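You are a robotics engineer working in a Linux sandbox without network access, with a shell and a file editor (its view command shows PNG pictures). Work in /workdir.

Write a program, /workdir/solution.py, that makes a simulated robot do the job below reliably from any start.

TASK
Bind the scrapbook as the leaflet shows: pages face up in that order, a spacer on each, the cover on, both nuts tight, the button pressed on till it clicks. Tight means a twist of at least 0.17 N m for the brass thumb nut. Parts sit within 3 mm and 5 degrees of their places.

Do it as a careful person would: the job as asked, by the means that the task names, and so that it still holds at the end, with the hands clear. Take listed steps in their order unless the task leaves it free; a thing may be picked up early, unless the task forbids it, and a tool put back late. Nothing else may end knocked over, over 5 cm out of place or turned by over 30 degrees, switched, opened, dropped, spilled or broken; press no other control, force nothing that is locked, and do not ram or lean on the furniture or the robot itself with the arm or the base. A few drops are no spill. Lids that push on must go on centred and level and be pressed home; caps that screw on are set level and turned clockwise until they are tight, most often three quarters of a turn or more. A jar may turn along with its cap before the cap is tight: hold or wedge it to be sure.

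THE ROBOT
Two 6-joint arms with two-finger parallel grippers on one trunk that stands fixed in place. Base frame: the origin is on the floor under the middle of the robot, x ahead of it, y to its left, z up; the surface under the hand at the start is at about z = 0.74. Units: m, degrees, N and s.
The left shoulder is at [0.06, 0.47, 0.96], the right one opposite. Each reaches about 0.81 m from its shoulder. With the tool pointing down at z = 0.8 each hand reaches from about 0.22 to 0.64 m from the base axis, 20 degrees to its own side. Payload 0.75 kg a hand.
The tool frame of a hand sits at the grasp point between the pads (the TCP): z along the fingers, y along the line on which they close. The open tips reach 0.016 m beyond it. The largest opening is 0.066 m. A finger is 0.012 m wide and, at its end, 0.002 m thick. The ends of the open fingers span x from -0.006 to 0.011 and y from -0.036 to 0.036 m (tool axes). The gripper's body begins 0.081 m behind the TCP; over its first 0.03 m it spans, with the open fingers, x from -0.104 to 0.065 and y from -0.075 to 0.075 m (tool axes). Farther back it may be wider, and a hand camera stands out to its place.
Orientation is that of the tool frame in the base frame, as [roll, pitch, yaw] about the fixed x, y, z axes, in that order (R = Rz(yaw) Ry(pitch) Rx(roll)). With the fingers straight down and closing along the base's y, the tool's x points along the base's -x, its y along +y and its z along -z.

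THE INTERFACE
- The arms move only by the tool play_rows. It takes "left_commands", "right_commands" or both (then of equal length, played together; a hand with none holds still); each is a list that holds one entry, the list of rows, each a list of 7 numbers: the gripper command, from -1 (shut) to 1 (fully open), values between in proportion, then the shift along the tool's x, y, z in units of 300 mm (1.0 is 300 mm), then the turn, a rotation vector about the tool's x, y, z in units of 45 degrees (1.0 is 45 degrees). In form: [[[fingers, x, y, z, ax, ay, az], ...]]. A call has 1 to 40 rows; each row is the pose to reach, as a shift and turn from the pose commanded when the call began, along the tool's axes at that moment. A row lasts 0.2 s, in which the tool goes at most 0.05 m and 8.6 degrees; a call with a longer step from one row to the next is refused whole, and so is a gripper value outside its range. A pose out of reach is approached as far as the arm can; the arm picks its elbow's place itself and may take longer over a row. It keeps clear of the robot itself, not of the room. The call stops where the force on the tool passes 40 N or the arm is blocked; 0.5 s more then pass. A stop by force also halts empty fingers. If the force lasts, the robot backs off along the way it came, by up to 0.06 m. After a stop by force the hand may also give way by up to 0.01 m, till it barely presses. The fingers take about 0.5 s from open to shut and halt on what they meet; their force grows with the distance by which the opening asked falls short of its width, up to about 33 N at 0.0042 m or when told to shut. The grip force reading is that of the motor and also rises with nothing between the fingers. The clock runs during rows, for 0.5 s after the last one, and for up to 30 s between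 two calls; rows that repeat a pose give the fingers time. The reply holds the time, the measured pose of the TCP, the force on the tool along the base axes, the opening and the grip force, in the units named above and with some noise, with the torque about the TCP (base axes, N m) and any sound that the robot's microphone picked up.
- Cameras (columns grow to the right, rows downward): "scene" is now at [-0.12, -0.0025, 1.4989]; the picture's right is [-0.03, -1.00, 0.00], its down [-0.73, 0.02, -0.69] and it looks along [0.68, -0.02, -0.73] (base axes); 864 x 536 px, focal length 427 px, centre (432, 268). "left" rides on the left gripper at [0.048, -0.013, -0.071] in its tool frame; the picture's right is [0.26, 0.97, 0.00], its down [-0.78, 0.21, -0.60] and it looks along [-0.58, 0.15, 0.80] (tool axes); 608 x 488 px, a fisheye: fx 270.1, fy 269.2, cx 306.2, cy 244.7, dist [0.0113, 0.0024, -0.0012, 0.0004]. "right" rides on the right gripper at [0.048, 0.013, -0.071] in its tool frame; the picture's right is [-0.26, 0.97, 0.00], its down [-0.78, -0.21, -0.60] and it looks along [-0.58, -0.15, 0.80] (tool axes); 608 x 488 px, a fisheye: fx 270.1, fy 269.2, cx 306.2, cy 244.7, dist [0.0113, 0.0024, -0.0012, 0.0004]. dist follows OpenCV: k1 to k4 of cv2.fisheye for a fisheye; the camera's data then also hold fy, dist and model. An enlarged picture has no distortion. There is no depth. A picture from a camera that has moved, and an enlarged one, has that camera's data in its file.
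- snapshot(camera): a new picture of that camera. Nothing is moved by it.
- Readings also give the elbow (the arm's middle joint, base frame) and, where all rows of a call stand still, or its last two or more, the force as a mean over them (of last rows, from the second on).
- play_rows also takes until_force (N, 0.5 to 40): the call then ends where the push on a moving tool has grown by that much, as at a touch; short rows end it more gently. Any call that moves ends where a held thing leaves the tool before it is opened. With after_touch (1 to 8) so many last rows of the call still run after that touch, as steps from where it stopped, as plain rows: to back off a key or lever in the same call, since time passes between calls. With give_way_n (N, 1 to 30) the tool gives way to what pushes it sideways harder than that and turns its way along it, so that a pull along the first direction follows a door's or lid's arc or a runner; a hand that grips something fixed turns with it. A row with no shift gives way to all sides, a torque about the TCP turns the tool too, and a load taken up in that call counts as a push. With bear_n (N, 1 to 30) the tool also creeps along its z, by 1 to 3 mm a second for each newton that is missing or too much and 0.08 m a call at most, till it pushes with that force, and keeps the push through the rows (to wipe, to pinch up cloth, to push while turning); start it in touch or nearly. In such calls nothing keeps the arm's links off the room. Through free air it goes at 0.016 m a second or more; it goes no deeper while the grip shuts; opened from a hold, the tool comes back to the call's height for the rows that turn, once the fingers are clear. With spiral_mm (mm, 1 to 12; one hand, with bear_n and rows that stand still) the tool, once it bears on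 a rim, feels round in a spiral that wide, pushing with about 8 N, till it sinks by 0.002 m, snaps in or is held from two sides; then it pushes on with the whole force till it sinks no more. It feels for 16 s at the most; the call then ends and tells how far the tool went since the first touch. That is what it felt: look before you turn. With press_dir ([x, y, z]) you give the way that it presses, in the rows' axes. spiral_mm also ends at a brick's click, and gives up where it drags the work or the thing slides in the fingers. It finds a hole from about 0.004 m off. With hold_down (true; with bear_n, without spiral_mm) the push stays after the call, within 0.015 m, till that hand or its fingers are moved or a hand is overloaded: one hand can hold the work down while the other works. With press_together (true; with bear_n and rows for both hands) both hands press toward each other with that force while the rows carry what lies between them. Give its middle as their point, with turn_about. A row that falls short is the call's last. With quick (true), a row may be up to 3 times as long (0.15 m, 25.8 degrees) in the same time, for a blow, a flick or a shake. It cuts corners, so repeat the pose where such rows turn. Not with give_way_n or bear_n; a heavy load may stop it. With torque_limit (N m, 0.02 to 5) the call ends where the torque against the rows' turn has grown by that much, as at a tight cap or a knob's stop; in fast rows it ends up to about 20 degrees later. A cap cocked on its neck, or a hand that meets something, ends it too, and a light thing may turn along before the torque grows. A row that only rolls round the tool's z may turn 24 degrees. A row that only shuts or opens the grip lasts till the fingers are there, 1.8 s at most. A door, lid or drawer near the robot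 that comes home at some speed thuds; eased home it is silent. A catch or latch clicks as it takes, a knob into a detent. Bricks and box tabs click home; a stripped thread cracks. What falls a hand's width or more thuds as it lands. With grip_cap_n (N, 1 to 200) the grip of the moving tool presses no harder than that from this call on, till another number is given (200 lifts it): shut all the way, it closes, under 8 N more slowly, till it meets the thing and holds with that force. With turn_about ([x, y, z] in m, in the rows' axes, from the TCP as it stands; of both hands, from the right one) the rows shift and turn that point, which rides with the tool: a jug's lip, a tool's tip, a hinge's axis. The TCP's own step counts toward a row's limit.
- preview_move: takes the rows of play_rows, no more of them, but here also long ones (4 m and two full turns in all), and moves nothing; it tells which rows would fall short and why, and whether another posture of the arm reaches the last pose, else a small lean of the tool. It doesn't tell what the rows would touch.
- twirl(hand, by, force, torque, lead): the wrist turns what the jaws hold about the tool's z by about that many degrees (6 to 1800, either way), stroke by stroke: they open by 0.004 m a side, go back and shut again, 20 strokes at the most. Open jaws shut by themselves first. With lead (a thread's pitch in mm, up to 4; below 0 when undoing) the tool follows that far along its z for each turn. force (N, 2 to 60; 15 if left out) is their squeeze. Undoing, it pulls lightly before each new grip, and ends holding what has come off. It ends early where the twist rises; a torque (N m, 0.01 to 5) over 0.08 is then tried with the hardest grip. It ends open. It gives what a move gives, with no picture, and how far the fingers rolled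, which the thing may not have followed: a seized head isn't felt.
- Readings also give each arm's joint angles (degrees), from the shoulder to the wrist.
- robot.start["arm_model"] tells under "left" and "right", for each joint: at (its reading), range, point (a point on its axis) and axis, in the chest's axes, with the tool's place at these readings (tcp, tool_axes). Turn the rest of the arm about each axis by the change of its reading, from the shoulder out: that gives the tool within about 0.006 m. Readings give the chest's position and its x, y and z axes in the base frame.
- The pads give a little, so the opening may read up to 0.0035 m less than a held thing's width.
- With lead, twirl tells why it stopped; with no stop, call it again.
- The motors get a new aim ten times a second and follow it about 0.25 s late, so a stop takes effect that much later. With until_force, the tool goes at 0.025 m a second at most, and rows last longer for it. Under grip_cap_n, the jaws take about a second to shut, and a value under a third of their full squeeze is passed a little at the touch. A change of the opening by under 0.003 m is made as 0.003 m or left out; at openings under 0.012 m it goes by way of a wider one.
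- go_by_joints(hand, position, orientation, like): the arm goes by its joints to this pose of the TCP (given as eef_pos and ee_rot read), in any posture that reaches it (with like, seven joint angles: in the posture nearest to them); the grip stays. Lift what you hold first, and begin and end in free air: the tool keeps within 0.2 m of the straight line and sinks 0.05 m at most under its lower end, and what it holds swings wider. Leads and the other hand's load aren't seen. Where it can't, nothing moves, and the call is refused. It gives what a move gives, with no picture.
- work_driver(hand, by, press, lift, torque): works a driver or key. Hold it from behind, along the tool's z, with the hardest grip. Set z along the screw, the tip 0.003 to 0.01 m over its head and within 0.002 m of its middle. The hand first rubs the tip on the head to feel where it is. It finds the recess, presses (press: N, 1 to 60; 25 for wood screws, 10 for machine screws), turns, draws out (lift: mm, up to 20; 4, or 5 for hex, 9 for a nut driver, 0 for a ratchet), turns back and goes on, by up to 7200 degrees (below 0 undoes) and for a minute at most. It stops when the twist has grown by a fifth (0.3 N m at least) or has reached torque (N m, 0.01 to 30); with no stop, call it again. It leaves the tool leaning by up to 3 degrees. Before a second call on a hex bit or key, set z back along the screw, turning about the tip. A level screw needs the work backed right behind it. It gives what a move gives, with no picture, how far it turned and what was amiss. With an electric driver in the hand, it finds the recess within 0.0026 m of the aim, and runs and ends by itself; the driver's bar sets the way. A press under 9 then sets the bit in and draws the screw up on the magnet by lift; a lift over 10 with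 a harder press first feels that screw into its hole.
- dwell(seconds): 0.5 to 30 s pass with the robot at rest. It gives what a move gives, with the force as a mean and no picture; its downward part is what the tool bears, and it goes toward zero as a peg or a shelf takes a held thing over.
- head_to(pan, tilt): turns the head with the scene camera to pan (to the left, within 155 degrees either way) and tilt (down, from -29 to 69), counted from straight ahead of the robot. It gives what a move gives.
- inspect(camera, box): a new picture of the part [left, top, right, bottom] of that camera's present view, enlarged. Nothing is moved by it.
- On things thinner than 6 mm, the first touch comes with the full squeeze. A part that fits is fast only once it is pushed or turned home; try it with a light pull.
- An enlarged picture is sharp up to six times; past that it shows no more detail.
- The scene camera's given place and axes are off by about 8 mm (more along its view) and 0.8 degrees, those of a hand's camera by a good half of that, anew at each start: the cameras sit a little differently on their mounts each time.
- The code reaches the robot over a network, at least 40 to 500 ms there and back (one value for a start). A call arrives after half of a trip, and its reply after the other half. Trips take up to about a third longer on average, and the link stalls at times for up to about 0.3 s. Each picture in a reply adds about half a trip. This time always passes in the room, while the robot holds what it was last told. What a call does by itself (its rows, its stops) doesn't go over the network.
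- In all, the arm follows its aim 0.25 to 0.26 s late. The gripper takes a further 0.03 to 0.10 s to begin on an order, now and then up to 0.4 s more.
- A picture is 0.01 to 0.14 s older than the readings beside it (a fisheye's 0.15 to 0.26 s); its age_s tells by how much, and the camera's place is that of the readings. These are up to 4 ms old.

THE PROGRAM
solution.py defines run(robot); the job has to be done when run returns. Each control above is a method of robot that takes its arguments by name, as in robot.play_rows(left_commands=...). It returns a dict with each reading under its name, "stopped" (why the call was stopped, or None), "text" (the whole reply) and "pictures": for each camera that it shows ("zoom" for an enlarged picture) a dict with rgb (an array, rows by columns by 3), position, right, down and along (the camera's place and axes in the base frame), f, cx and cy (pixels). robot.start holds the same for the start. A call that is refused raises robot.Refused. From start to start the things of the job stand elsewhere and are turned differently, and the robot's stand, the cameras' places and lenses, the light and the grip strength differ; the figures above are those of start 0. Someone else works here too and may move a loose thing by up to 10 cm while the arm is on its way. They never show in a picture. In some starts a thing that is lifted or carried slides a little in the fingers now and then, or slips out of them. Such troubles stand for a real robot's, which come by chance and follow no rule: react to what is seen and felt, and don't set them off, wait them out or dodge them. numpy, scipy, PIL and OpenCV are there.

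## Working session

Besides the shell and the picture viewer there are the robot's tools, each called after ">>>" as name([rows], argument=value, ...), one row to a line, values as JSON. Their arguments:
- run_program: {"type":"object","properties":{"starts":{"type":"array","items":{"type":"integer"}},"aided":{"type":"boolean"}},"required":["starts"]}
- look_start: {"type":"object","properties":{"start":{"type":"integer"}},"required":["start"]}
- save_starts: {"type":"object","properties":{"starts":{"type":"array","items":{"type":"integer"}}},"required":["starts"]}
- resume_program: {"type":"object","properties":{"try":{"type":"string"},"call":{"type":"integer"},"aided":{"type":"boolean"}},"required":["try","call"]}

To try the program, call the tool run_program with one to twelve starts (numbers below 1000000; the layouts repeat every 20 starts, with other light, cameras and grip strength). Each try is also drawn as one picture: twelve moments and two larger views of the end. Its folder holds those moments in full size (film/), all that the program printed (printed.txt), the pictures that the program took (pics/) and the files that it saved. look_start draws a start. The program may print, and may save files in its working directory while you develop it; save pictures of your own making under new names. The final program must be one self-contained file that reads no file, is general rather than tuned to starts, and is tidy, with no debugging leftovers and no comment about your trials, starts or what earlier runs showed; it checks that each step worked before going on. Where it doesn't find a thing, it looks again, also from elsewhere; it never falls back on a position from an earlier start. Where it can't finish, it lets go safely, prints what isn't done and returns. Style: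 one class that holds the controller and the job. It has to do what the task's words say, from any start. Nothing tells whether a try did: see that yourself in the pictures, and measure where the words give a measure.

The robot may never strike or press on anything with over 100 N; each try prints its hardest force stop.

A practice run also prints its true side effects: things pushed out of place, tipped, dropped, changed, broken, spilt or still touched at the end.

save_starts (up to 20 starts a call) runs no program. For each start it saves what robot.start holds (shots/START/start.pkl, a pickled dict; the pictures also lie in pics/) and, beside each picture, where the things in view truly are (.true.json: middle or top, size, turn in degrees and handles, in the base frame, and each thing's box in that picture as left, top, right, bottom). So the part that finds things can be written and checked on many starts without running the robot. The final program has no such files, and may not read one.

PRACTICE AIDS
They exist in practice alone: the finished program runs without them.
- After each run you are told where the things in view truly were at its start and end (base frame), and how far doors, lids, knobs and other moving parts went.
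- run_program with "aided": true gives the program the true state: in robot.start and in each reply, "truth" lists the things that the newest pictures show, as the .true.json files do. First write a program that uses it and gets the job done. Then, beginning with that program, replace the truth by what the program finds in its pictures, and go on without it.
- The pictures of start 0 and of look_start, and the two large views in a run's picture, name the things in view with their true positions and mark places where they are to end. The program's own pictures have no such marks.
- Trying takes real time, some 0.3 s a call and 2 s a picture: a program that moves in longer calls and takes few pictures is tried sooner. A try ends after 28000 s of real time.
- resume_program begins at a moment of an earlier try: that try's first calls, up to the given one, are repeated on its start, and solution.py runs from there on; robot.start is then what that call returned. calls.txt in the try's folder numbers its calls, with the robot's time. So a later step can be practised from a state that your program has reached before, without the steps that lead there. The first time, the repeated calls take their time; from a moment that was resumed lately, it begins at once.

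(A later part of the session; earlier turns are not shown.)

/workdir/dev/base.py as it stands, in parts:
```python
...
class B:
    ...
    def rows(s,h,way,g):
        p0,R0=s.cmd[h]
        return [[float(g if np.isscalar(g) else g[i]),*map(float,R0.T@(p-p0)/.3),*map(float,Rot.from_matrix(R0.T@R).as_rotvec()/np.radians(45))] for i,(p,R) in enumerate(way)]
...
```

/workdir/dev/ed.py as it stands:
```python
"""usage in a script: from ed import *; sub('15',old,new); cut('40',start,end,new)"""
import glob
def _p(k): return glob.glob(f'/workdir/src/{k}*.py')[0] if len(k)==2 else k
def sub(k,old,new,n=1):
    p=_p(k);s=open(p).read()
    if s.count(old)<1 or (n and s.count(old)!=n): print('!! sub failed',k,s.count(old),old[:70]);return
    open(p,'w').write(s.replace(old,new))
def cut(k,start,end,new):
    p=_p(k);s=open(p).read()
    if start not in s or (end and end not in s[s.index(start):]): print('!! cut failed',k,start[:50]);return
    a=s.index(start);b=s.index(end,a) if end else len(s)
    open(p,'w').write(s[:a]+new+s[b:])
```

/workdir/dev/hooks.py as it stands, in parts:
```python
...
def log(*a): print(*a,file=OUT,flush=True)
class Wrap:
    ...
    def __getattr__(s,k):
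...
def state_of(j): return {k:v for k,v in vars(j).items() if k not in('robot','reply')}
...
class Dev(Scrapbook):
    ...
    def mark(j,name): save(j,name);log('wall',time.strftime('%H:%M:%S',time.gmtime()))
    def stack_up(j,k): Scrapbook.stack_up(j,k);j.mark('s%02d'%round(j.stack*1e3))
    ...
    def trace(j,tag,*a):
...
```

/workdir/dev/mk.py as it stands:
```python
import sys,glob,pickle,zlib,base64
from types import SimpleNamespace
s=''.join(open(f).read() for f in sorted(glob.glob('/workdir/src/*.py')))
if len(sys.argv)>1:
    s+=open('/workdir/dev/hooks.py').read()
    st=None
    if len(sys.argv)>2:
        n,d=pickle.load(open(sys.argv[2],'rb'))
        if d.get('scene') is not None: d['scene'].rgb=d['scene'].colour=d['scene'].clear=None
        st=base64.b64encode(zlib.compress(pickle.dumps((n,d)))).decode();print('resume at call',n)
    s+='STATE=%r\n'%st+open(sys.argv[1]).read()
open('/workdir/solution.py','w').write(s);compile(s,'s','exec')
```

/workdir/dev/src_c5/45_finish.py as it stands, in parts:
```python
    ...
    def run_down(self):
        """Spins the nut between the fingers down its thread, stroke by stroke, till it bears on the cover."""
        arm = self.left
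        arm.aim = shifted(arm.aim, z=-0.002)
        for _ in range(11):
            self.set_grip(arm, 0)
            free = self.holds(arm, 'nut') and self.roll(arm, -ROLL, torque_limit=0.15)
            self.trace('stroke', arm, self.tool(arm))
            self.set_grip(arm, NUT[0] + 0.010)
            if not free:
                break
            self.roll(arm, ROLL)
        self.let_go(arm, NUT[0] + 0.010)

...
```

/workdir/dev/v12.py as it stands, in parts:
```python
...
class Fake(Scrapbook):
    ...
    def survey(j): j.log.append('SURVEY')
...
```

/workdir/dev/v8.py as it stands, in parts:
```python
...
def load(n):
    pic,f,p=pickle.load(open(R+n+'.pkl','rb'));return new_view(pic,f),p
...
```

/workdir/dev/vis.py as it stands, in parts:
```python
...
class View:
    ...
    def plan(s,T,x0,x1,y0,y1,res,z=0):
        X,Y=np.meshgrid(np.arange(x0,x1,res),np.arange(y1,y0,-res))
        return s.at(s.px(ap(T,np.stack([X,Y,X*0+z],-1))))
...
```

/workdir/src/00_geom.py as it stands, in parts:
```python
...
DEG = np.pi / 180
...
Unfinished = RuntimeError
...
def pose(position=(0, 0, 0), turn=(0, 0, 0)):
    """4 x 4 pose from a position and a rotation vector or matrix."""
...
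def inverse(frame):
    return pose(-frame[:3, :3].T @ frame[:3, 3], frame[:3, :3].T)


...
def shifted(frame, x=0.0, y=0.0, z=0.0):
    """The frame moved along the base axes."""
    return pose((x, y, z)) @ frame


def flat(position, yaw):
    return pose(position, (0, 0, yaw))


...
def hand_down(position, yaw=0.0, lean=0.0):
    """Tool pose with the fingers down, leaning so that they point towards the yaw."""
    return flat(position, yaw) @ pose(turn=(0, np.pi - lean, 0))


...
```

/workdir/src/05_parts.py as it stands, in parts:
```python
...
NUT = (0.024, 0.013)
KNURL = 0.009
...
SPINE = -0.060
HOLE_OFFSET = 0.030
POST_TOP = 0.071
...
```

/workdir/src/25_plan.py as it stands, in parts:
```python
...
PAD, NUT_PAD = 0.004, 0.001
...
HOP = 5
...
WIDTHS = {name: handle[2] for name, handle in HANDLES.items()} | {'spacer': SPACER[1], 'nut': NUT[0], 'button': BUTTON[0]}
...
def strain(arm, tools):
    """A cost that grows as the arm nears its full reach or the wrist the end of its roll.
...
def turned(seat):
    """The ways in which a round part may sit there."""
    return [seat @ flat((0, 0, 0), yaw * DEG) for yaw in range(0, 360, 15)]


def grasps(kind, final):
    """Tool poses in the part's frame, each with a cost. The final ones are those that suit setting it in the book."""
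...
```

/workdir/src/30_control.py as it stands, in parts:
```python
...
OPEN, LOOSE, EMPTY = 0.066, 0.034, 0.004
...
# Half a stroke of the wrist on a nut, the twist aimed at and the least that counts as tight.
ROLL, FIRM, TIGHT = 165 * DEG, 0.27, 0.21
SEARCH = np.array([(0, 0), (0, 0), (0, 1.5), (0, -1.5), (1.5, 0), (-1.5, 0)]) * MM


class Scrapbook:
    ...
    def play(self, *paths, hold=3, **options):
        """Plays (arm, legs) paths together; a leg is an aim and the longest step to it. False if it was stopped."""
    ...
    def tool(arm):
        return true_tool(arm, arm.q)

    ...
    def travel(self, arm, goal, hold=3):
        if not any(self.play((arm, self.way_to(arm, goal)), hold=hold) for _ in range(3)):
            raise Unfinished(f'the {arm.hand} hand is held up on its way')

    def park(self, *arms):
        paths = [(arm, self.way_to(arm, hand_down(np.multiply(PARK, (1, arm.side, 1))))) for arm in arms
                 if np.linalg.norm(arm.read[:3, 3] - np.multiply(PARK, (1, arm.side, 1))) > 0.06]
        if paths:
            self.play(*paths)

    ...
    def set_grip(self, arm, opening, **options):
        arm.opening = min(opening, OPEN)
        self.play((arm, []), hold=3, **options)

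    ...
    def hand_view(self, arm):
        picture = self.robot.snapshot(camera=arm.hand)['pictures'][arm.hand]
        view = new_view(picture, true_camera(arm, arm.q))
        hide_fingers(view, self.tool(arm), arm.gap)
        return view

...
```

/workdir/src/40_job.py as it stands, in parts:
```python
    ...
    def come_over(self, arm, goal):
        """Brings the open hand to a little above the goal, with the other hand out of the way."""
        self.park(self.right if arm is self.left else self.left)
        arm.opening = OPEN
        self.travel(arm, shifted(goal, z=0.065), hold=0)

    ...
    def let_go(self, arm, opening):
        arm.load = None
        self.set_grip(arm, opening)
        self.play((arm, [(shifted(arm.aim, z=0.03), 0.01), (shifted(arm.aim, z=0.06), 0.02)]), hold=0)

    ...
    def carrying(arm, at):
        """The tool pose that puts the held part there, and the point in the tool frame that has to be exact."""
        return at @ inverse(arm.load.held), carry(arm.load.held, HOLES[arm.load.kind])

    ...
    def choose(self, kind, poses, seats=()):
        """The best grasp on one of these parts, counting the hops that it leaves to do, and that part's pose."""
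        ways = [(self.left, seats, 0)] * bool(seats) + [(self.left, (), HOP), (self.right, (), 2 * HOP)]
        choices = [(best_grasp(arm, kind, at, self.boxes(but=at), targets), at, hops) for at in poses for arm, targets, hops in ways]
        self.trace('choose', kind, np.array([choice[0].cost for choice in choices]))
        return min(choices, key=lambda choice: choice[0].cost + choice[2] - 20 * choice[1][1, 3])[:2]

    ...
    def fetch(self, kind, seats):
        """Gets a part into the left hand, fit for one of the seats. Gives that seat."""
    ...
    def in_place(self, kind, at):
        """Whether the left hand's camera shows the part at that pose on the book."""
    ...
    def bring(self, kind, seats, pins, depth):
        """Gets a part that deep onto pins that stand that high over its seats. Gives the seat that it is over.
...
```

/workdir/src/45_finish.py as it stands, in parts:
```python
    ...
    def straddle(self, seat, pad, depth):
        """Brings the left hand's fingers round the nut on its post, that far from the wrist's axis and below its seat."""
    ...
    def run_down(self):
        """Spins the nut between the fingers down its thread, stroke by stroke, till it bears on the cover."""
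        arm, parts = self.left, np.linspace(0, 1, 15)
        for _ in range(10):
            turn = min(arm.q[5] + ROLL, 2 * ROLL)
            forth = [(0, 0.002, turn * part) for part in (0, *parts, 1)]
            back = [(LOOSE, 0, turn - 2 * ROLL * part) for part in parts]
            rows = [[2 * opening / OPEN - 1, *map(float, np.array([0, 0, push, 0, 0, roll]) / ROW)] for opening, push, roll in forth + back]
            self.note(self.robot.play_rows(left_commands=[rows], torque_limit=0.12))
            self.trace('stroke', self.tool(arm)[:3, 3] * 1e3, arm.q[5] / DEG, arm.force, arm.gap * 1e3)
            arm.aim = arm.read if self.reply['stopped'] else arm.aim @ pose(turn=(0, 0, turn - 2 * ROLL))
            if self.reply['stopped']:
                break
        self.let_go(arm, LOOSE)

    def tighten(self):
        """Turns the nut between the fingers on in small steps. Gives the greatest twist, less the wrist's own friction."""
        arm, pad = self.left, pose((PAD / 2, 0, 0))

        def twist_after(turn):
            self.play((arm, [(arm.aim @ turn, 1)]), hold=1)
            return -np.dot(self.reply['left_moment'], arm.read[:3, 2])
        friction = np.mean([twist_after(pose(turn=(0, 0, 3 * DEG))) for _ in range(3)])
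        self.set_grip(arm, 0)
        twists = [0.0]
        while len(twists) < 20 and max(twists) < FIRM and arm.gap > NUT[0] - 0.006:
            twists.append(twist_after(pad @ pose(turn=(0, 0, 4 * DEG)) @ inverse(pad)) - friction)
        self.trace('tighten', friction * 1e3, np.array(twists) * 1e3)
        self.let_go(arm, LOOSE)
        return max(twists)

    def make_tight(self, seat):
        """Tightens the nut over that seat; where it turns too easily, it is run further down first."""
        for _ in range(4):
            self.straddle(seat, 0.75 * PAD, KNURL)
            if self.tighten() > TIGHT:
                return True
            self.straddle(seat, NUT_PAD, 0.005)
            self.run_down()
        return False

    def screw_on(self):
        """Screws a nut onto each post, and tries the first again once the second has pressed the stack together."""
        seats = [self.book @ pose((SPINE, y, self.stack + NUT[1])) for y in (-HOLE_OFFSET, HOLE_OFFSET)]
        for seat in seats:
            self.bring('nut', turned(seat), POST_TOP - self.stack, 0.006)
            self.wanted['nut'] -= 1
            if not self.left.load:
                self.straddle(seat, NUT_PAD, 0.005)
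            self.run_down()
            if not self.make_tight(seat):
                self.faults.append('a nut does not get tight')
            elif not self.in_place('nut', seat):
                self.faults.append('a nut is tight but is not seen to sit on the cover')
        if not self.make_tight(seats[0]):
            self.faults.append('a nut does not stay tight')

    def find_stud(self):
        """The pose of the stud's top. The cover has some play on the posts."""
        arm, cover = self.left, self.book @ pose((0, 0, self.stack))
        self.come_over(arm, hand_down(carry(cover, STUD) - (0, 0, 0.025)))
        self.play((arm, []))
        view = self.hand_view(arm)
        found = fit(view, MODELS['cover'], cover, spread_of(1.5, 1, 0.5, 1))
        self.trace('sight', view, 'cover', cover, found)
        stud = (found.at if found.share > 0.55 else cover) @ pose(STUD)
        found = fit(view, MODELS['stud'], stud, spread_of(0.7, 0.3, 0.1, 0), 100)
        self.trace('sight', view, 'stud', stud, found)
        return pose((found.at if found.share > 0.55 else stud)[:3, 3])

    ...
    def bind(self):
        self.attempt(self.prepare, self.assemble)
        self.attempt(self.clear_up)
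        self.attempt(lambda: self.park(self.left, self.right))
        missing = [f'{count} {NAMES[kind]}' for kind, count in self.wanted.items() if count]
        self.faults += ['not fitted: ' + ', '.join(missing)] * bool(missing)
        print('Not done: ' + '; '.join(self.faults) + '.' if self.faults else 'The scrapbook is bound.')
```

```bash
cd /workdir; cp -r src dev/src_c6; PYTHONPATH=dev python3 - <<'E'
from ed import *
sub('40','''        ways = [(self.left, seats, 0)] * bool(seats) + [(self.left, (), HOP), (self.right, (), 2 * HOP)]
''','''        setting = min((price + 2 * strain(self.left, seat @ grip) for grip, price in grasps(kind, True) for seat in seats), default=0)
        ways = [(self.left, seats, -setting)] * bool(seats) + [(self.left, (), HOP), (self.right, (), 2 * HOP)]
''')
cut('45','    def tighten(self):','    def find_stud(self):','''    def tighten(self):
        """Turns the nut between the fingers on in small steps. Gives the twist of each, less the wrist's own friction."""
        arm, pad = self.left, pose((PAD / 2, 0, 0))

        def twist_after(turn):
            self.play((arm, [(arm.aim @ turn, 1)]), hold=1)
            return -np.dot(self.reply['left_moment'], arm.read[:3, 2])
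        friction = np.mean([twist_after(pose(turn=(0, 0, 3 * DEG))) for _ in range(3)])
        self.set_grip(arm, 0)
        twists = [0.0]
        while len(twists) < 20 and twists[-1] < FIRM and arm.gap > NUT[0] - 0.006:
            twists.append(twist_after(pad @ pose(turn=(0, 0, 4 * DEG)) @ inverse(pad)) - friction)
        self.trace('tighten', friction * 1e3, np.array(twists) * 1e3)
        self.let_go(arm, LOOSE)
        return twists

    def make_tight(self, seat):
        """Tightens the nut over that seat, running it down while it turns easily. True if it was tight from the outset."""
        for attempt in range(7):
            self.straddle(seat, 0.75 * PAD, KNURL)
            twists = self.tighten()
            if max(twists[-FACET:]) > TIGHT:
                return attempt == 0 and max(twists[:FACET]) > TIGHT
            self.straddle(seat, NUT_PAD, 0.005)
            self.run_down()
        raise Unfinished('a nut does not get tight')

    def screw_on(self):
        """Screws a nut onto each post. As each presses the stack together under the other, both are tried till they hold."""
        seats = [self.book @ pose((SPINE, y, self.stack + NUT[1])) for y in (-HOLE_OFFSET, HOLE_OFFSET)]
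        for seat in seats:
            self.bring('nut', turned(seat), POST_TOP - self.stack, 0.006)
            self.wanted['nut'] -= 1
            if not self.left.load:
                self.straddle(seat, NUT_PAD, 0.005)
            self.run_down()
            self.make_tight(seat)
            if not self.in_place('nut', seat):
                self.faults.append('a nut is tight but is not seen to sit on the cover')
        if not any(all([self.make_tight(seat) for seat in seats]) for _ in range(4)):
            self.faults.append('the nuts do not stay tight')

''')
sub('30','''ROLL, FIRM, TIGHT = 165 * DEG, 0.27, 0.21
''','''ROLL, FIRM, TIGHT = 165 * DEG, 0.27, 0.21
# Jaws that slip on the knurl get their full hold once in so many steps.
FACET = 9
''')
sub('45','torque_limit=0.12','torque_limit=0.15')
E
cat > dev/g1.py <<'E'
import os,hashlib
def nuts_truth(j): return sorted([x for x in j.robot.truth if 'nut' in x['name'] and x['centre'][2]>.8],key=lambda x:x['centre'][0])
class Audit(Dev):
    def probe(j,i,seat,plan):
        arm,pad=j.left,pose((PAD/2,0,0));j.straddle(seat,.75*PAD,KNURL)
        def tw(turn):
            j.play((arm,[(arm.aim@turn,1)]),hold=1);return -np.dot(j.reply['left_moment'],arm.read[:3,2])
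        fr=np.mean([tw(pose(turn=(0,0,np.sign(plan[0])*3*DEG))) for _ in range(3)]);j.set_grip(arm,0);log('PROBE',i,'friction %.3f'%fr,'grip',j.reply['left_grip_force'])
        for n in plan:
            for _ in range(abs(n)):
                t=tw(pad@pose(turn=(0,0,np.sign(n)*4*DEG))@inverse(pad));N=nuts_truth(j)
                log('P',j.robot.n,i,np.sign(n),'%.0f'%(t*1e3),'q %.1f'%(arm.q[5]/DEG),'yaw',[x['yaw'] for x in N],'gap %.1f'%(arm.gap*1e3),'F',arm.force,'M',np.array(j.reply['left_moment'])*1e3,j.tool(arm)[:3,3]*1e3)
        j.let_go(arm,LOOSE)
    def press_button(j):
        Dev.press_button(j)
        seats=[j.book@pose((SPINE,y,j.stack+NUT[1])) for y in(-HOLE_OFFSET,HOLE_OFFSET)]
        j.probe(1,seats[1],[15]);j.probe(0,seats[0],[-25,35]);j.probe(1,seats[1],[-25,35])
    def clear_up(j): pass
class Dropper(Wrap):
    drop=None
    def play_rows(s,**kw):
        if s.drop:
            hand,row,w=s.drop;s.drop=None;rows=kw[hand+'_commands'][0];row=min(row,len(rows)-2)
            for r in rows[row:row+4]: r[0]=2*min(w+.008,OPEN)/OPEN-1
            log('DROP row',row,'of',len(rows))
        return Wrap.__getattr__(s,'play_rows')(**kw)
class Drops(Dev):
    def looks(j,kind):
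        v=j.survey();views={'scene':v};T=j.robot.truth
        for arm,y in((j.left,.26),(j.left,.10)):
            j.come_over(arm,hand_down((.42,y*arm.side,.88)));j.play((arm,[]));views['%s%.2f'%(arm.hand,y)]=j.hand_view(arm)
        for v in views.values(): v.rgb=v.rgb.round().astype(np.uint8);v.colour=None
        pickle.dump(dict(views=views,kind=kind,truth=T,board=j.board,book=j.book,stack=j.stack,wanted=dict(j.wanted),state={k:x for k,x in state_of(j).items() if k!='scene'}),open('drop%03d.pkl'%j.robot.n,'wb'))
    def drop_one(j,kind):
        top=j.book@pose((0,0,j.stack))
        seats={'spacer':[top@flat((SPINE,0,.004),y) for y in(-np.pi/2,np.pi/2)],'nut':turned(top@pose((SPINE,.03,.013))),'button':turned(top@pose((.01,-.026,.01)))}.get(kind,[top])
        if not j.parts[kind]: log('none',kind);return
        try: seat=j.fetch(kind,seats)
        except Unfinished as e: log('EXC',e);return
        arm=j.left;j.robot.drop=('left',int(RNG.integers(4,15)),WIDTHS[kind]);n=j.robot.n;src=arm.load.source[:3,3]
        j.travel(arm,j.carrying(arm,shifted(seat,z=POST_TOP-j.stack+.045))[0]);arm.load=None
        j.park(j.left);log('DROPPED',n,kind,src*1e3,[(np.array(x['centre'])*1e3,x['tilt']) for x in j.robot.truth if kind in x['name'] and 'back' not in x['name'] and ('button' in x['name'])==(kind=='button')]);j.looks(kind)
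    def assemble(j):
        depth=int(RNG.integers(1,4))
        for page in j.order[:depth]: j.stack_up(page);j.stack_up('spacer')
        for kind in ['nut','spacer','button','nut','spacer','button','nut']+[*j.order[depth:],'cover']*2:
            if time.time()-T0<2900 or 1: j.drop_one(kind)
            if j.robot.t>1500: break
    def clear_up(j): pass
def run(robot):
    global RNG,T0
    T0=time.time();h=int(hashlib.md5(robot.start['pictures']['scene']['rgb'].tobytes()).hexdigest(),16);RNG=np.random.default_rng(h%10**9)
    board=[x for x in robot.start['truth'] if 'board' in x['name']][0]['centre']
    drops=board[0]<.46
    j=(Drops if drops else Audit)(Dropper(robot));log('mode',type(j).__name__);j.bind();j.mark('end');log(j.faults)
E
python3 dev/mk.py dev/g1.py; timeout 500 python3 dev/v12.py 7 0 2>&1 | tail -12
```

```text
7 r:sp0 x-45 y+170 GR1 SP0 RE1 SP1 BL2 SP1 r:ye2 YE1 r:sp0 SP0 PI3 r:sp0 SP0 r:co0 CO1 NU0 NU0 BU0 | 2s
0 r:sp0 x+30 topple SURVEY r:sp0 x-30 y+120 GR1 SP0 RE1 SP0 BL2 SP1 l:bu0 r:ye2 YE1 SP3 PI2 r:sp0 SP0 r:co0 CO1 NU0 NU0 BU0 | 6s
```

>>> run_program(starts=[81,84,87,89,96,97,85,86,88,91,95,99], aided=true)

```text
start 81: the program ran to its end; ended at 1809 s after 1121 calls; force stops 0; side effects: none; picture: runs/036_start81/film.png
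truly, at the start (base frame, m): green leaf page middle [0.56, 0.33, 0.763], turned -90.0 degrees; spacer strip middle [0.344, -0.074, 0.755], turned 72.0 degrees; red heart page middle [0.56, 0.16, 0.763], turned -90.0 degrees; spacer strip middle [0.41, -0.225, 0.755], turned -93.0 degrees; blue domino page middle [0.41, 0.33, 0.763], turned -90.0 degrees; spacer strip middle [0.41, -0.28, 0.755], turned -90.0 degrees; yellow house page middle [0.56, -0.2, 0.763], turned -90.0 degrees; spacer strip middle [0.41, -0.335, 0.755], turned -87.0 degrees; pink tile page middle [0.41, 0.16, 0.763], turned -90.0 degrees; spacer strip middle [0.385, -0.448, 0.755], turned 30.0 degrees; black front cover middle [0.56, -0.37, 0.763], turned -90.0 degrees; brass thumb nut middle [0.394, 0.013, 0.757], turned -23.0 degrees; brass thumb nut middle [0.452, 0.003, 0.757], turned 107.0 degrees; orange cover button middle [0.454, -0.121, 0.756], turned 175.0 degrees; glue book project board middle [0.485, -0.02, 0.749], turned -90.0 degrees; back cover with posts middle [0.545, -0.02, 0.788], turned -90.0 degrees
truly, at the end (base frame, m): green leaf page middle [0.503, 0.147, 0.76], turned -91.0 degrees; spacer strip middle [0.504, 0.206, 0.762], turned 89.0 degrees; red heart page middle [0.503, 0.147, 0.771], turned -91.0 degrees; spacer strip middle [0.504, 0.206, 0.784], turned -91.0 degrees; blue domino page middle [0.503, 0.147, 0.782], turned -91.0 degrees; spacer strip middle [0.504, 0.206, 0.795], turned 89.0 degrees; yellow house page middle [0.503, 0.147, 0.793], turned -91.0 degrees; spacer strip middle [0.504, 0.206, 0.806], turned 88.0 degrees; pink tile page middle [0.504, 0.146, 0.804], turned -91.0 degrees; black front cover middle [0.502, 0.147, 0.815], turned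 -92.0 degrees; brass thumb nut middle [0.475, 0.207, 0.819], turned -89.0 degrees; brass thumb nut middle [0.535, 0.206, 0.819], turned -112.0 degrees; orange cover button middle [0.475, 0.138, 0.818], turned 144.0 degrees
The scrapbook is bound.

start 84: the program ran to its end; ended at 1941 s after 1041 calls; force stops 0; side effects: none; picture: runs/036_start84/film.png
truly, at the start (base frame, m): green leaf page middle [0.56, 0.33, 0.763], turned -90.0 degrees; spacer strip middle [0.378, -0.136, 0.755], turned -122.0 degrees; red heart page middle [0.56, 0.16, 0.763], turned -90.0 degrees; spacer strip middle [0.364, 0.05, 0.755], turned -81.0 degrees; blue domino page middle [0.41, 0.33, 0.763], turned -90.0 degrees; spacer strip middle [0.441, -0.277, 0.755], turned -113.0 degrees; yellow house page middle [0.56, -0.2, 0.763], turned -90.0 degrees; spacer strip middle [0.41, -0.335, 0.755], turned -87.0 degrees; pink tile page middle [0.41, 0.16, 0.763], turned -90.0 degrees; spacer strip middle [0.428, -0.438, 0.755], turned -42.0 degrees; black front cover middle [0.56, -0.37, 0.763], turned -90.0 degrees; brass thumb nut middle [0.453, 0.06, 0.757], turned 176.0 degrees; brass thumb nut middle [0.43, -0.073, 0.757], turned 0.0 degrees; orange cover button middle [0.456, -0.019, 0.756], turned 9.0 degrees; glue book project board middle [0.485, -0.02, 0.749], turned -90.0 degrees; back cover with posts middle [0.545, -0.02, 0.788], turned -90.0 degrees
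truly, at the end (base frame, m): green leaf page middle [0.513, 0.162, 0.76], turned -91.0 degrees; spacer strip middle [0.513, 0.222, 0.784], turned -91.0 degrees; red heart page middle [0.514, 0.162, 0.771], turned -90.0 degrees; spacer strip middle [0.513, 0.222, 0.762], turned -90.0 degrees; blue domino page middle [0.513, 0.162, 0.782], turned -91.0 degrees; spacer strip middle [0.513, 0.222, 0.795], turned -90.0 degrees; yellow house page middle [0.513, 0.162, 0.793], turned -91.0 degrees; spacer strip middle [0.513, 0.222, 0.806], turned 90.0 degrees; pink tile page middle [0.513, 0.162, 0.804], turned -90.0 degrees; black front cover middle [0.513, 0.162, 0.815], turned -90.0 degrees; brass thumb nut middle [0.484, 0.222, 0.819], turned 115.0 degrees; brass thumb nut middle [0.544, 0.222, 0.819], turned 167.0 degrees; orange cover button middle [0.487, 0.152, 0.818], turned -7.0 degrees
The scrapbook is bound.

start 87: the program ran to its end; ended at 1509 s after 958 calls; force stops 0; side effects: none; picture: runs/036_start87/film.png
truly, at the start (base frame, m): green leaf page middle [0.56, 0.33, 0.763], turned -90.0 degrees; spacer strip middle [0.464, -0.144, 0.755], turned -171.0 degrees; red heart page middle [0.56, 0.16, 0.763], turned -90.0 degrees; spacer strip middle [0.348, -0.205, 0.755], turned -179.0 degrees; blue domino page middle [0.41, 0.33, 0.763], turned -90.0 degrees; spacer strip middle [0.41, -0.28, 0.755], turned -90.0 degrees; yellow house page middle [0.56, -0.2, 0.763], turned -90.0 degrees; spacer strip middle [0.41, -0.335, 0.755], turned -87.0 degrees; pink tile page middle [0.41, 0.16, 0.763], turned -90.0 degrees; spacer strip middle [0.393, -0.447, 0.755], turned 42.0 degrees; black front cover middle [0.56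, -0.37, 0.763], turned -90.0 degrees; brass thumb nut middle [0.444, 0.054, 0.757], turned -117.0 degrees; brass thumb nut middle [0.448, -0.041, 0.757], turned -90.0 degrees; orange cover button middle [0.401, 0.04, 0.757], turned 146.0 degrees; glue book project board middle [0.485, -0.02, 0.749], turned -90.0 degrees; back cover with posts middle [0.545, -0.02, 0.788], turned -90.0 degrees
truly, at the end (base frame, m): green leaf page middle [0.508, 0.164, 0.76], turned -90.0 degrees; red heart page middle [0.508, 0.164, 0.771], turned -90.0 degrees; blue domino page middle [0.508, 0.165, 0.782], turned -90.0 degrees; yellow house page middle [0.507, 0.165, 0.793], turned -90.0 degrees; spacer strip middle [0.507, 0.224, 0.806], turned 90.0 degrees; pink tile page middle [0.508, 0.164, 0.804], turned -90.0 degrees; black front cover middle [0.507, 0.165, 0.815], turned -90.0 degrees; brass thumb nut middle [0.478, 0.225, 0.819], turned -170.0 degrees; brass thumb nut middle [0.538, 0.225, 0.819], turned 117.0 degrees; orange cover button middle [0.481, 0.155, 0.818], turned 155.0 degrees
The scrapbook is bound.

start 89: the program ran to its end; ended at 1525 s after 972 calls; force stops 0; side effects: none; picture: runs/036_start89/film.png
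truly, at the start (base frame, m): green leaf page middle [0.56, 0.28, 0.763], turned -90.0 degrees; spacer strip middle [0.368, -0.218, 0.755], turned 91.0 degrees; red heart page middle [0.56, 0.11, 0.763], turned -90.0 degrees; spacer strip middle [0.41, -0.275, 0.755], turned -93.0 degrees; blue domino page middle [0.41, 0.28, 0.763], turned -90.0 degrees; spacer strip middle [0.352, -0.332, 0.755], turned -88.0 degrees; yellow house page middle [0.56, -0.25, 0.763], turned -90.0 degrees; spacer strip middle [0.377, -0.422, 0.755], turned 4.0 degrees; pink tile page middle [0.41, 0.11, 0.763], turned -90.0 degrees; spacer strip middle [0.448, -0.452, 0.755], turned -48.0 degrees; black front cover middle [0.56, -0.42, 0.763], turned -90.0 degrees; brass thumb nut middle [0.434, -0.131, 0.757], turned -128.0 degrees; brass thumb nut middle [0.464, 0.01, 0.757], turned -4.0 degrees; orange cover button middle [0.446, -0.06, 0.756], turned 163.0 degrees; glue book project board middle [0.485, -0.07, 0.749], turned -90.0 degrees; back cover with posts middle [0.545, -0.07, 0.788], turned -90.0 degrees
truly, at the end (base frame, m): green leaf page middle [0.505, 0.163, 0.76], turned -91.0 degrees; red heart page middle [0.503, 0.164, 0.771], turned -92.0 degrees; blue domino page middle [0.504, 0.163, 0.782], turned -92.0 degrees; spacer strip middle [0.506, 0.223, 0.784], turned 89.0 degrees; yellow house page middle [0.504, 0.163, 0.793], turned -91.0 degrees; spacer strip middle [0.506, 0.223, 0.795], turned 89.0 degrees; pink tile page middle [0.505, 0.163, 0.804], turned -91.0 degrees; spacer strip middle [0.505, 0.223, 0.806], turned 89.0 degrees; black front cover middle [0.504, 0.163, 0.815], turned -91.0 degrees; brass thumb nut middle [0.536, 0.223, 0.819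], turned 4.0 degrees; brass thumb nut middle [0.476, 0.224, 0.819], turned -71.0 degrees; orange cover button middle [0.478, 0.154, 0.818], turned 132.0 degrees
The scrapbook is bound.

start 96: the program ran to its end; ended at 926 s after 557 calls; force stops 0; side effects: none; picture: runs/036_start96/film.png
truly, at the start (base frame, m): green leaf page middle [0.56, 0.33, 0.763], turned -90.0 degrees; spacer strip middle [0.41, -0.17, 0.755], turned -88.0 degrees; red heart page middle [0.56, 0.16, 0.763], turned -90.0 degrees; spacer strip middle [0.349, -0.235, 0.755], turned -80.0 degrees; blue domino page middle [0.41, 0.33, 0.763], turned -90.0 degrees; spacer strip middle [0.371, -0.284, 0.755], turned 93.0 degrees; yellow house page middle [0.56, -0.2, 0.763], turned -90.0 degrees; spacer strip middle [0.41, -0.335, 0.755], turned -87.0 degrees; pink tile page middle [0.41, 0.16, 0.763], turned -90.0 degrees; spacer strip middle [0.441, -0.43, 0.755], turned -34.0 degrees; black front cover middle [0.56, -0.37, 0.763], turned -90.0 degrees; brass thumb nut middle [0.419, -0.072, 0.757], turned 34.0 degrees; brass thumb nut middle [0.457, 0.06, 0.757], turned 171.0 degrees; orange cover button middle [0.418, -0.127, 0.756], turned -79.0 degrees; glue book project board middle [0.485, -0.02, 0.749], turned -90.0 degrees; back cover with posts middle [0.545, -0.02, 0.788], turned -90.0 degrees
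truly, at the end (base frame, m): green leaf page middle [0.507, 0.158, 0.76], turned -90.0 degrees; red heart page middle [0.507, 0.158, 0.771], turned -90.0 degrees; blue domino page middle [0.507, 0.157, 0.782], turned -90.0 degrees; spacer strip middle [0.507, 0.216, 0.794], turned -90.0 degrees; yellow house page middle [0.507, 0.157, 0.792], turned -90.0 degrees; spacer strip middle [0.376, -0.177, 0.755], turned -87.0 degrees; pink tile page middle [0.516, 0.167, 0.816], turned -90.0 degrees; black front cover middle [0.519, -0.21, 0.763], turned -91.0 degrees; brass thumb nut middle [0.385, 0.085, 0.757], turned 34.0 degrees; brass thumb nut middle [0.421, 0.217, 0.757], turned 171.0 degrees; orange cover button middle [0.385, 0.028, 0.756], turned -78.0 degrees
Not done: the pink page could not be picked up; not fitted: 1 pink page, 1 cover, 1 spacer, 2 nut, 1 button.

start 97: the program ran to its end; ended at 764 s after 499 calls; force stops 0; side effects: none; picture: runs/036_start97/film.png
truly, at the start (base frame, m): green leaf page middle [0.56, 0.38, 0.763], turned -90.0 degrees; spacer strip middle [0.334, 0.018, 0.755], turned -32.0 degrees; red heart page middle [0.56, 0.21, 0.763], turned -90.0 degrees; spacer strip middle [0.41, -0.175, 0.755], turned -93.0 degrees; blue domino page middle [0.41, 0.38, 0.763], turned -90.0 degrees; spacer strip middle [0.386, -0.114, 0.755], turned 73.0 degrees; yellow house page middle [0.56, -0.15, 0.763], turned -90.0 degrees; spacer strip middle [0.41, -0.285, 0.755], turned -87.0 degrees; pink tile page middle [0.41, 0.21, 0.763], turned -90.0 degrees; spacer strip middle [0.431, -0.361, 0.755], turned 87.0 degrees; black front cover middle [0.56, -0.32, 0.763], turned -90.0 degrees; brass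 thumb nut middle [0.4, 0.09, 0.757], turned -90.0 degrees; brass thumb nut middle [0.448, -0.037, 0.757], turned 27.0 degrees; orange cover button middle [0.459, 0.055, 0.756], turned -69.0 degrees; glue book project board middle [0.485, 0.03, 0.749], turned -90.0 degrees; back cover with posts middle [0.545, 0.03, 0.788], turned -90.0 degrees
truly, at the end (base frame, m): green leaf page middle [0.506, 0.161, 0.76], turned -89.0 degrees; red heart page middle [0.506, 0.161, 0.771], turned -89.0 degrees; blue domino page middle [0.505, 0.161, 0.782], turned -89.0 degrees; yellow house page middle [0.505, 0.161, 0.792], turned -90.0 degrees; spacer strip middle [0.505, 0.221, 0.794], turned 91.0 degrees; pink tile page middle [0.504, 0.158, 0.813], turned -91.0 degrees; spacer strip middle [0.404, -0.241, 0.755], turned 88.0 degrees; black front cover middle [0.526, -0.199, 0.763], turned -89.0 degrees; brass thumb nut middle [0.361, 0.219, 0.757], turned -90.0 degrees; brass thumb nut middle [0.412, 0.08, 0.757], turned 28.0 degrees; orange cover button middle [0.423, 0.169, 0.756], turned -68.0 degrees
Not done: the pink page could not be picked up; not fitted: 1 pink page, 1 cover, 1 spacer, 2 nut, 1 button.

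start 85: the program ran to its end; ended at 1447 s after 733 calls; force stops 0; side effects: none; picture: runs/036_start85/film.png
truly, at the start (base frame, m): green leaf page middle [0.51, 0.38, 0.763], turned -90.0 degrees; spacer strip middle [0.275, 0.108, 0.749], turned 0.0 degrees; red heart page middle [0.51, 0.21, 0.763], turned -90.0 degrees; spacer strip middle [0.26, -0.068, 0.744], turned -2.0 degrees; blue domino page middle [0.36, 0.38, 0.763], turned -90.0 degrees; spacer strip middle [0.355, -0.081, 0.755], turned 30.0 degrees; yellow house page middle [0.51, -0.15, 0.763], turned -90.0 degrees; spacer strip middle [0.34, -0.39, 0.755], turned 107.0 degrees; pink tile page middle [0.36, 0.21, 0.763], turned -90.0 degrees; spacer strip middle [0.34, -0.28, 0.755], turned -94.0 degrees; black front cover middle [0.51, -0.32, 0.763], turned -90.0 degrees; brass thumb nut middle [0.389, 0.024, 0.757], turned 95.0 degrees; brass thumb nut middle [0.347, 0.058, 0.757], turned 12.0 degrees; orange cover button middle [0.397, 0.088, 0.756], turned -83.0 degrees; glue book project board middle [0.435, 0.03, 0.749], turned -90.0 degrees; back cover with posts middle [0.495, 0.03, 0.788], turned -90.0 degrees
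truly, at the end (base frame, m): green leaf page middle [0.489, 0.147, 0.76], turned -90.0 degrees; red heart page middle [0.49, 0.146, 0.771], turned -90.0 degrees; spacer strip middle [0.319, 0.415, 0.755], turned 91.0 degrees; blue domino page middle [0.434, 0.287, 0.763], turned -90.0 degrees; spacer strip middle [0.308, 0.206, 0.755], turned -150.0 degrees; yellow house page middle [0.442, 0.049, 0.77], turned -88.0 degrees; spacer strip middle [0.489, 0.206, 0.773], turned 90.0 degrees; pink tile page middle [0.399, 0.194, 0.775], turned -53.0 degrees; spacer strip middle [0.343, -0.176, 0.755], turned -93.0 degrees; black front cover middle [0.458, 0.122, 0.789], turned -90.0 degrees; brass thumb nut middle [0.502, 0.2, 0.783], turned -163.0 degrees; glue book project board middle [0.43, 0.147, 0.749], turned -90.0 degrees
Not done: not fitted: 1 blue page, 1 yellow page, 1 pink page, 1 cover, 3 spacer, 2 nut, 1 button.

start 86: the program ran to its end; ended at 1208 s after 646 calls; force stops 0; side effects: none; picture: runs/036_start86/film.png
truly, at the start (base frame, m): green leaf page middle [0.51, 0.38, 0.763], turned -90.0 degrees; spacer strip middle [0.29, -0.134, 0.755], turned 170.0 degrees; red heart page middle [0.51, 0.21, 0.763], turned -90.0 degrees; spacer strip middle [0.389, -0.081, 0.755], turned -93.0 degrees; blue domino page middle [0.36, 0.38, 0.763], turned -90.0 degrees; spacer strip middle [0.36, -0.23, 0.755], turned -90.0 degrees; yellow house page middle [0.51, -0.15, 0.763], turned -90.0 degrees; spacer strip middle [0.36, -0.285, 0.755], turned -87.0 degrees; pink tile page middle [0.36, 0.21, 0.763], turned -90.0 degrees; spacer strip middle [0.36, -0.34, 0.755], turned -92.0 degrees; black front cover middle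 [0.51, -0.32, 0.763], turned -90.0 degrees; brass thumb nut middle [0.362, 0.069, 0.757], turned 94.0 degrees; brass thumb nut middle [0.355, 0.013, 0.757], turned 8.0 degrees; orange cover button middle [0.35, -0.03, 0.756], turned -90.0 degrees; glue book project board middle [0.435, 0.03, 0.749], turned -90.0 degrees; back cover with posts middle [0.495, 0.03, 0.788], turned -90.0 degrees
truly, at the end (base frame, m): green leaf page middle [0.499, 0.166, 0.76], turned -89.0 degrees; spacer strip middle [0.498, 0.226, 0.762], turned -90.0 degrees; red heart page middle [0.502, 0.324, 0.763], turned -89.0 degrees; blue domino page middle [0.423, 0.337, 0.765], turned -89.0 degrees; spacer strip middle [0.465, 0.434, 0.755], turned 91.0 degrees; yellow house page middle [0.496, 0.131, 0.771], turned -88.0 degrees; spacer strip middle [0.368, -0.159, 0.755], turned -86.0 degrees; pink tile page middle [0.498, 0.15, 0.783], turned -88.0 degrees; spacer strip middle [0.369, -0.214, 0.755], turned -91.0 degrees; black front cover middle [0.407, 0.078, 0.775], turned -92.0 degrees; brass thumb nut middle [0.528, 0.226, 0.825], turned 108.0 degrees; brass thumb nut middle [0.377, 0.151, 0.757], turned 9.0 degrees; glue book project board middle [0.439, 0.165, 0.749], turned -90.0 degrees
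Not done: not fitted: 1 red page, 1 blue page, 1 yellow page, 1 pink page, 1 cover, 4 spacer, 2 nut, 1 button.

start 88: the program ran to its end; ended at 1112 s after 575 calls; force stops 0; side effects: none; picture: runs/036_start88/film.png
truly, at the start (base frame, m): green leaf page middle [0.51, 0.38, 0.763], turned -90.0 degrees; spacer strip middle [0.36, -0.12, 0.755], turned -88.0 degrees; red heart page middle [0.51, 0.21, 0.763], turned -90.0 degrees; spacer strip middle [0.36, -0.175, 0.755], turned -93.0 degrees; blue domino page middle [0.36, 0.38, 0.763], turned -90.0 degrees; spacer strip middle [0.36, -0.23, 0.755], turned -90.0 degrees; yellow house page middle [0.51, -0.15, 0.763], turned -90.0 degrees; spacer strip middle [0.379, -0.395, 0.755], turned 98.0 degrees; pink tile page middle [0.36, 0.21, 0.763], turned -90.0 degrees; spacer strip middle [0.39, -0.293, 0.755], turned 125.0 degrees; black front cover middle [0.51, -0.32, 0.763], turned -90.0 degrees; brass thumb nut middle [0.402, 0.014, 0.757], turned 45.0 degrees; brass thumb nut middle [0.417, -0.032, 0.757], turned -167.0 degrees; orange cover button middle [0.34, -0.006, 0.756], turned -147.0 degrees; glue book project board middle [0.435, 0.03, 0.749], turned -90.0 degrees; back cover with posts middle [0.495, 0.03, 0.788], turned -90.0 degrees
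truly, at the end (base frame, m): green leaf page middle [0.498, 0.179, 0.76], turned -90.0 degrees; red heart page middle [0.497, 0.18, 0.771], turned -90.0 degrees; spacer strip middle [0.476, 0.207, 0.773], turned -90.0 degrees; blue domino page middle [0.441, 0.29, 0.797], turned -91.0 degrees; spacer strip middle [0.365, -0.085, 0.755], turned -89.0 degrees; yellow house page middle [0.491, 0.166, 0.782], turned -90.0 degrees; pink tile page middle [0.498, 0.182, 0.791], turned -90.0 degrees; spacer strip middle [0.396, -0.147, 0.755], turned 126.0 degrees; black front cover middle [0.321, 0.029, 0.756], turned -89.0 degrees; brass thumb nut middle [0.419, 0.112, 0.757], turned -166.0 degrees; orange cover button middle [0.426, 0.166, 0.764], turned -91.0 degrees; glue book project board middle [0.437, 0.181, 0.749], turned -90.0 degrees
Not done: not fitted: 1 blue page, 1 yellow page, 1 pink page, 1 cover, 3 spacer, 2 nut, 1 button.

start 91: the program ran to its end; ended at 1277 s after 710 calls; force stops 0; side effects: none; picture: runs/036_start91/film.png
truly, at the start (base frame, m): green leaf page middle [0.51, 0.38, 0.763], turned -90.0 degrees; spacer strip middle [0.389, -0.12, 0.755], turned -92.0 degrees; red heart page middle [0.51, 0.21, 0.763], turned -90.0 degrees; spacer strip middle [0.36, -0.175, 0.755], turned -93.0 degrees; blue domino page middle [0.36, 0.38, 0.763], turned -90.0 degrees; spacer strip middle [0.36, -0.23, 0.755], turned -90.0 degrees; yellow house page middle [0.51, -0.15, 0.763], turned -90.0 degrees; spacer strip middle [0.36, -0.285, 0.755], turned -87.0 degrees; pink tile page middle [0.36, 0.21, 0.763], turned -90.0 degrees; spacer strip middle [0.309, -0.39, 0.755], turned 71.0 degrees; black front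 cover middle [0.51, -0.32, 0.763], turned -90.0 degrees; brass thumb nut middle [0.404, 0.062, 0.757], turned 177.0 degrees; brass thumb nut middle [0.375, 0.109, 0.757], turned -150.0 degrees; orange cover button middle [0.388, -0.008, 0.756], turned 117.0 degrees; glue book project board middle [0.435, 0.03, 0.749], turned -90.0 degrees; back cover with posts middle [0.495, 0.03, 0.788], turned -90.0 degrees
truly, at the end (base frame, m): green leaf page middle [0.495, 0.161, 0.76], turned -90.0 degrees; spacer strip middle [0.496, 0.221, 0.773], turned -90.0 degrees; red heart page middle [0.495, 0.16, 0.771], turned -90.0 degrees; spacer strip middle [0.467, 0.186, 0.773], turned -92.0 degrees; blue domino page middle [0.425, 0.392, 0.762], turned -88.0 degrees; spacer strip middle [0.401, 0.11, 0.755], turned 44.0 degrees; yellow house page middle [0.495, 0.161, 0.784], turned -90.0 degrees; spacer strip middle [0.362, -0.171, 0.755], turned -86.0 degrees; pink tile page middle [0.39, 0.29, 0.764], turned -89.0 degrees; spacer strip middle [0.495, 0.22, 0.762], turned -91.0 degrees; black front cover middle [0.433, 0.11, 0.778], turned -89.0 degrees; brass thumb nut middle [0.399, 0.183, 0.757], turned 177.0 degrees; brass thumb nut middle [0.514, 0.26, 0.763], turned 178.0 degrees; glue book project board middle [0.435, 0.161, 0.749], turned -90.0 degrees
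Not done: not fitted: 1 blue page, 1 yellow page, 1 pink page, 1 cover, 3 spacer, 2 nut, 1 button.

start 95: the program ran to its end; ended at 1513 s after 808 calls; force stops 2, the hardest at 45 N; side effects: none; picture: runs/036_start95/film.png
truly, at the start (base frame, m): green leaf page middle [0.51, 0.38, 0.763], turned -90.0 degrees; spacer strip middle [0.305, -0.088, 0.755], turned 128.0 degrees; red heart page middle [0.51, 0.21, 0.763], turned -90.0 degrees; spacer strip middle [0.36, -0.175, 0.755], turned -93.0 degrees; blue domino page middle [0.36, 0.38, 0.763], turned -90.0 degrees; spacer strip middle [0.274, -0.322, 0.749], turned 179.0 degrees; yellow house page middle [0.51, -0.15, 0.763], turned -90.0 degrees; spacer strip middle [0.342, -0.255, 0.755], turned 12.0 degrees; pink tile page middle [0.36, 0.21, 0.763], turned -90.0 degrees; spacer strip middle [0.36, -0.34, 0.755], turned -92.0 degrees; black front cover middle [0.51, -0.32, 0.763], turned -90.0 degrees; brass thumb nut middle [0.373, 0.082, 0.757], turned -45.0 degrees; brass thumb nut middle [0.392, 0.033, 0.757], turned -7.0 degrees; orange cover button middle [0.384, -0.052, 0.756], turned 113.0 degrees; glue book project board middle [0.435, 0.03, 0.749], turned -90.0 degrees; back cover with posts middle [0.495, 0.03, 0.788], turned -90.0 degrees
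truly, at the end (base frame, m): green leaf page middle [0.517, 0.145, 0.76], turned -90.0 degrees; spacer strip middle [0.519, 0.204, 0.773], turned -90.0 degrees; red heart page middle [0.517, 0.144, 0.771], turned -91.0 degrees; spacer strip middle [0.439, 0.052, 0.762], turned -91.0 degrees; blue domino page middle [0.383, 0.464, 0.763], turned -91.0 degrees; yellow house page middle [0.507, 0.275, 0.797], turned -90.0 degrees; spacer strip middle [0.367, -0.16, 0.755], turned 12.0 degrees; pink tile page middle [0.502, 0.152, 0.805], turned -90.0 degrees; spacer strip middle [0.385, -0.243, 0.755], turned -91.0 degrees; black front cover middle [0.476, 0.083, 0.789], turned -108.0 degrees; orange cover button middle [0.406, 0.04, 0.756], turned 112.0 degrees
Not done: not fitted: 1 blue page, 1 yellow page, 1 pink page, 1 cover, 3 spacer, 2 nut, 1 button.

start 99: the program ran to its end; ended at 1297 s after 656 calls; force stops 0; side effects: none; picture: runs/036_start99/film.png
truly, at the start (base frame, m): green leaf page middle [0.51, 0.38, 0.763], turned -90.0 degrees; spacer strip middle [0.309, -0.076, 0.755], turned -151.0 degrees; red heart page middle [0.51, 0.21, 0.763], turned -90.0 degrees; spacer strip middle [0.36, -0.175, 0.755], turned -93.0 degrees; blue domino page middle [0.36, 0.38, 0.763], turned -90.0 degrees; spacer strip middle [0.36, -0.23, 0.755], turned -90.0 degrees; yellow house page middle [0.51, -0.15, 0.763], turned -90.0 degrees; spacer strip middle [0.36, -0.285, 0.755], turned -87.0 degrees; pink tile page middle [0.36, 0.21, 0.763], turned -90.0 degrees; spacer strip middle [0.36, -0.34, 0.755], turned -92.0 degrees; black front cover middle [0.51, -0.32, 0.763], turned -90.0 degrees; brass thumb nut middle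 [0.397, -0.049, 0.757], turned -18.0 degrees; brass thumb nut middle [0.396, 0.085, 0.757], turned -149.0 degrees; orange cover button middle [0.393, 0.015, 0.756], turned -19.0 degrees; glue book project board middle [0.435, 0.03, 0.749], turned -90.0 degrees; back cover with posts middle [0.495, 0.03, 0.788], turned -90.0 degrees
truly, at the end (base frame, m): green leaf page middle [0.493, 0.174, 0.76], turned -91.0 degrees; spacer strip middle [0.493, 0.234, 0.762], turned -91.0 degrees; red heart page middle [0.491, 0.175, 0.771], turned -91.0 degrees; spacer strip middle [0.494, 0.235, 0.773], turned -90.0 degrees; blue domino page middle [0.46, 0.265, 0.805], turned -92.0 degrees; spacer strip middle [0.304, 0.002, 0.755], turned -1.0 degrees; yellow house page middle [0.446, 0.102, 0.775], turned -90.0 degrees; spacer strip middle [0.355, -0.15, 0.755], turned -87.0 degrees; pink tile page middle [0.485, 0.16, 0.819], turned -95.0 degrees; spacer strip middle [0.355, -0.205, 0.755], turned -92.0 degrees; black front cover middle [0.436, 0.054, 0.775], turned -93.0 degrees; brass thumb nut middle [0.394, 0.084, 0.758], turned -18.0 degrees; glue book project board middle [0.432, 0.176, 0.749], turned -91.0 degrees
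Not done: not fitted: 1 blue page, 1 yellow page, 1 pink page, 1 cover, 3 spacer, 2 nut, 1 button.
```

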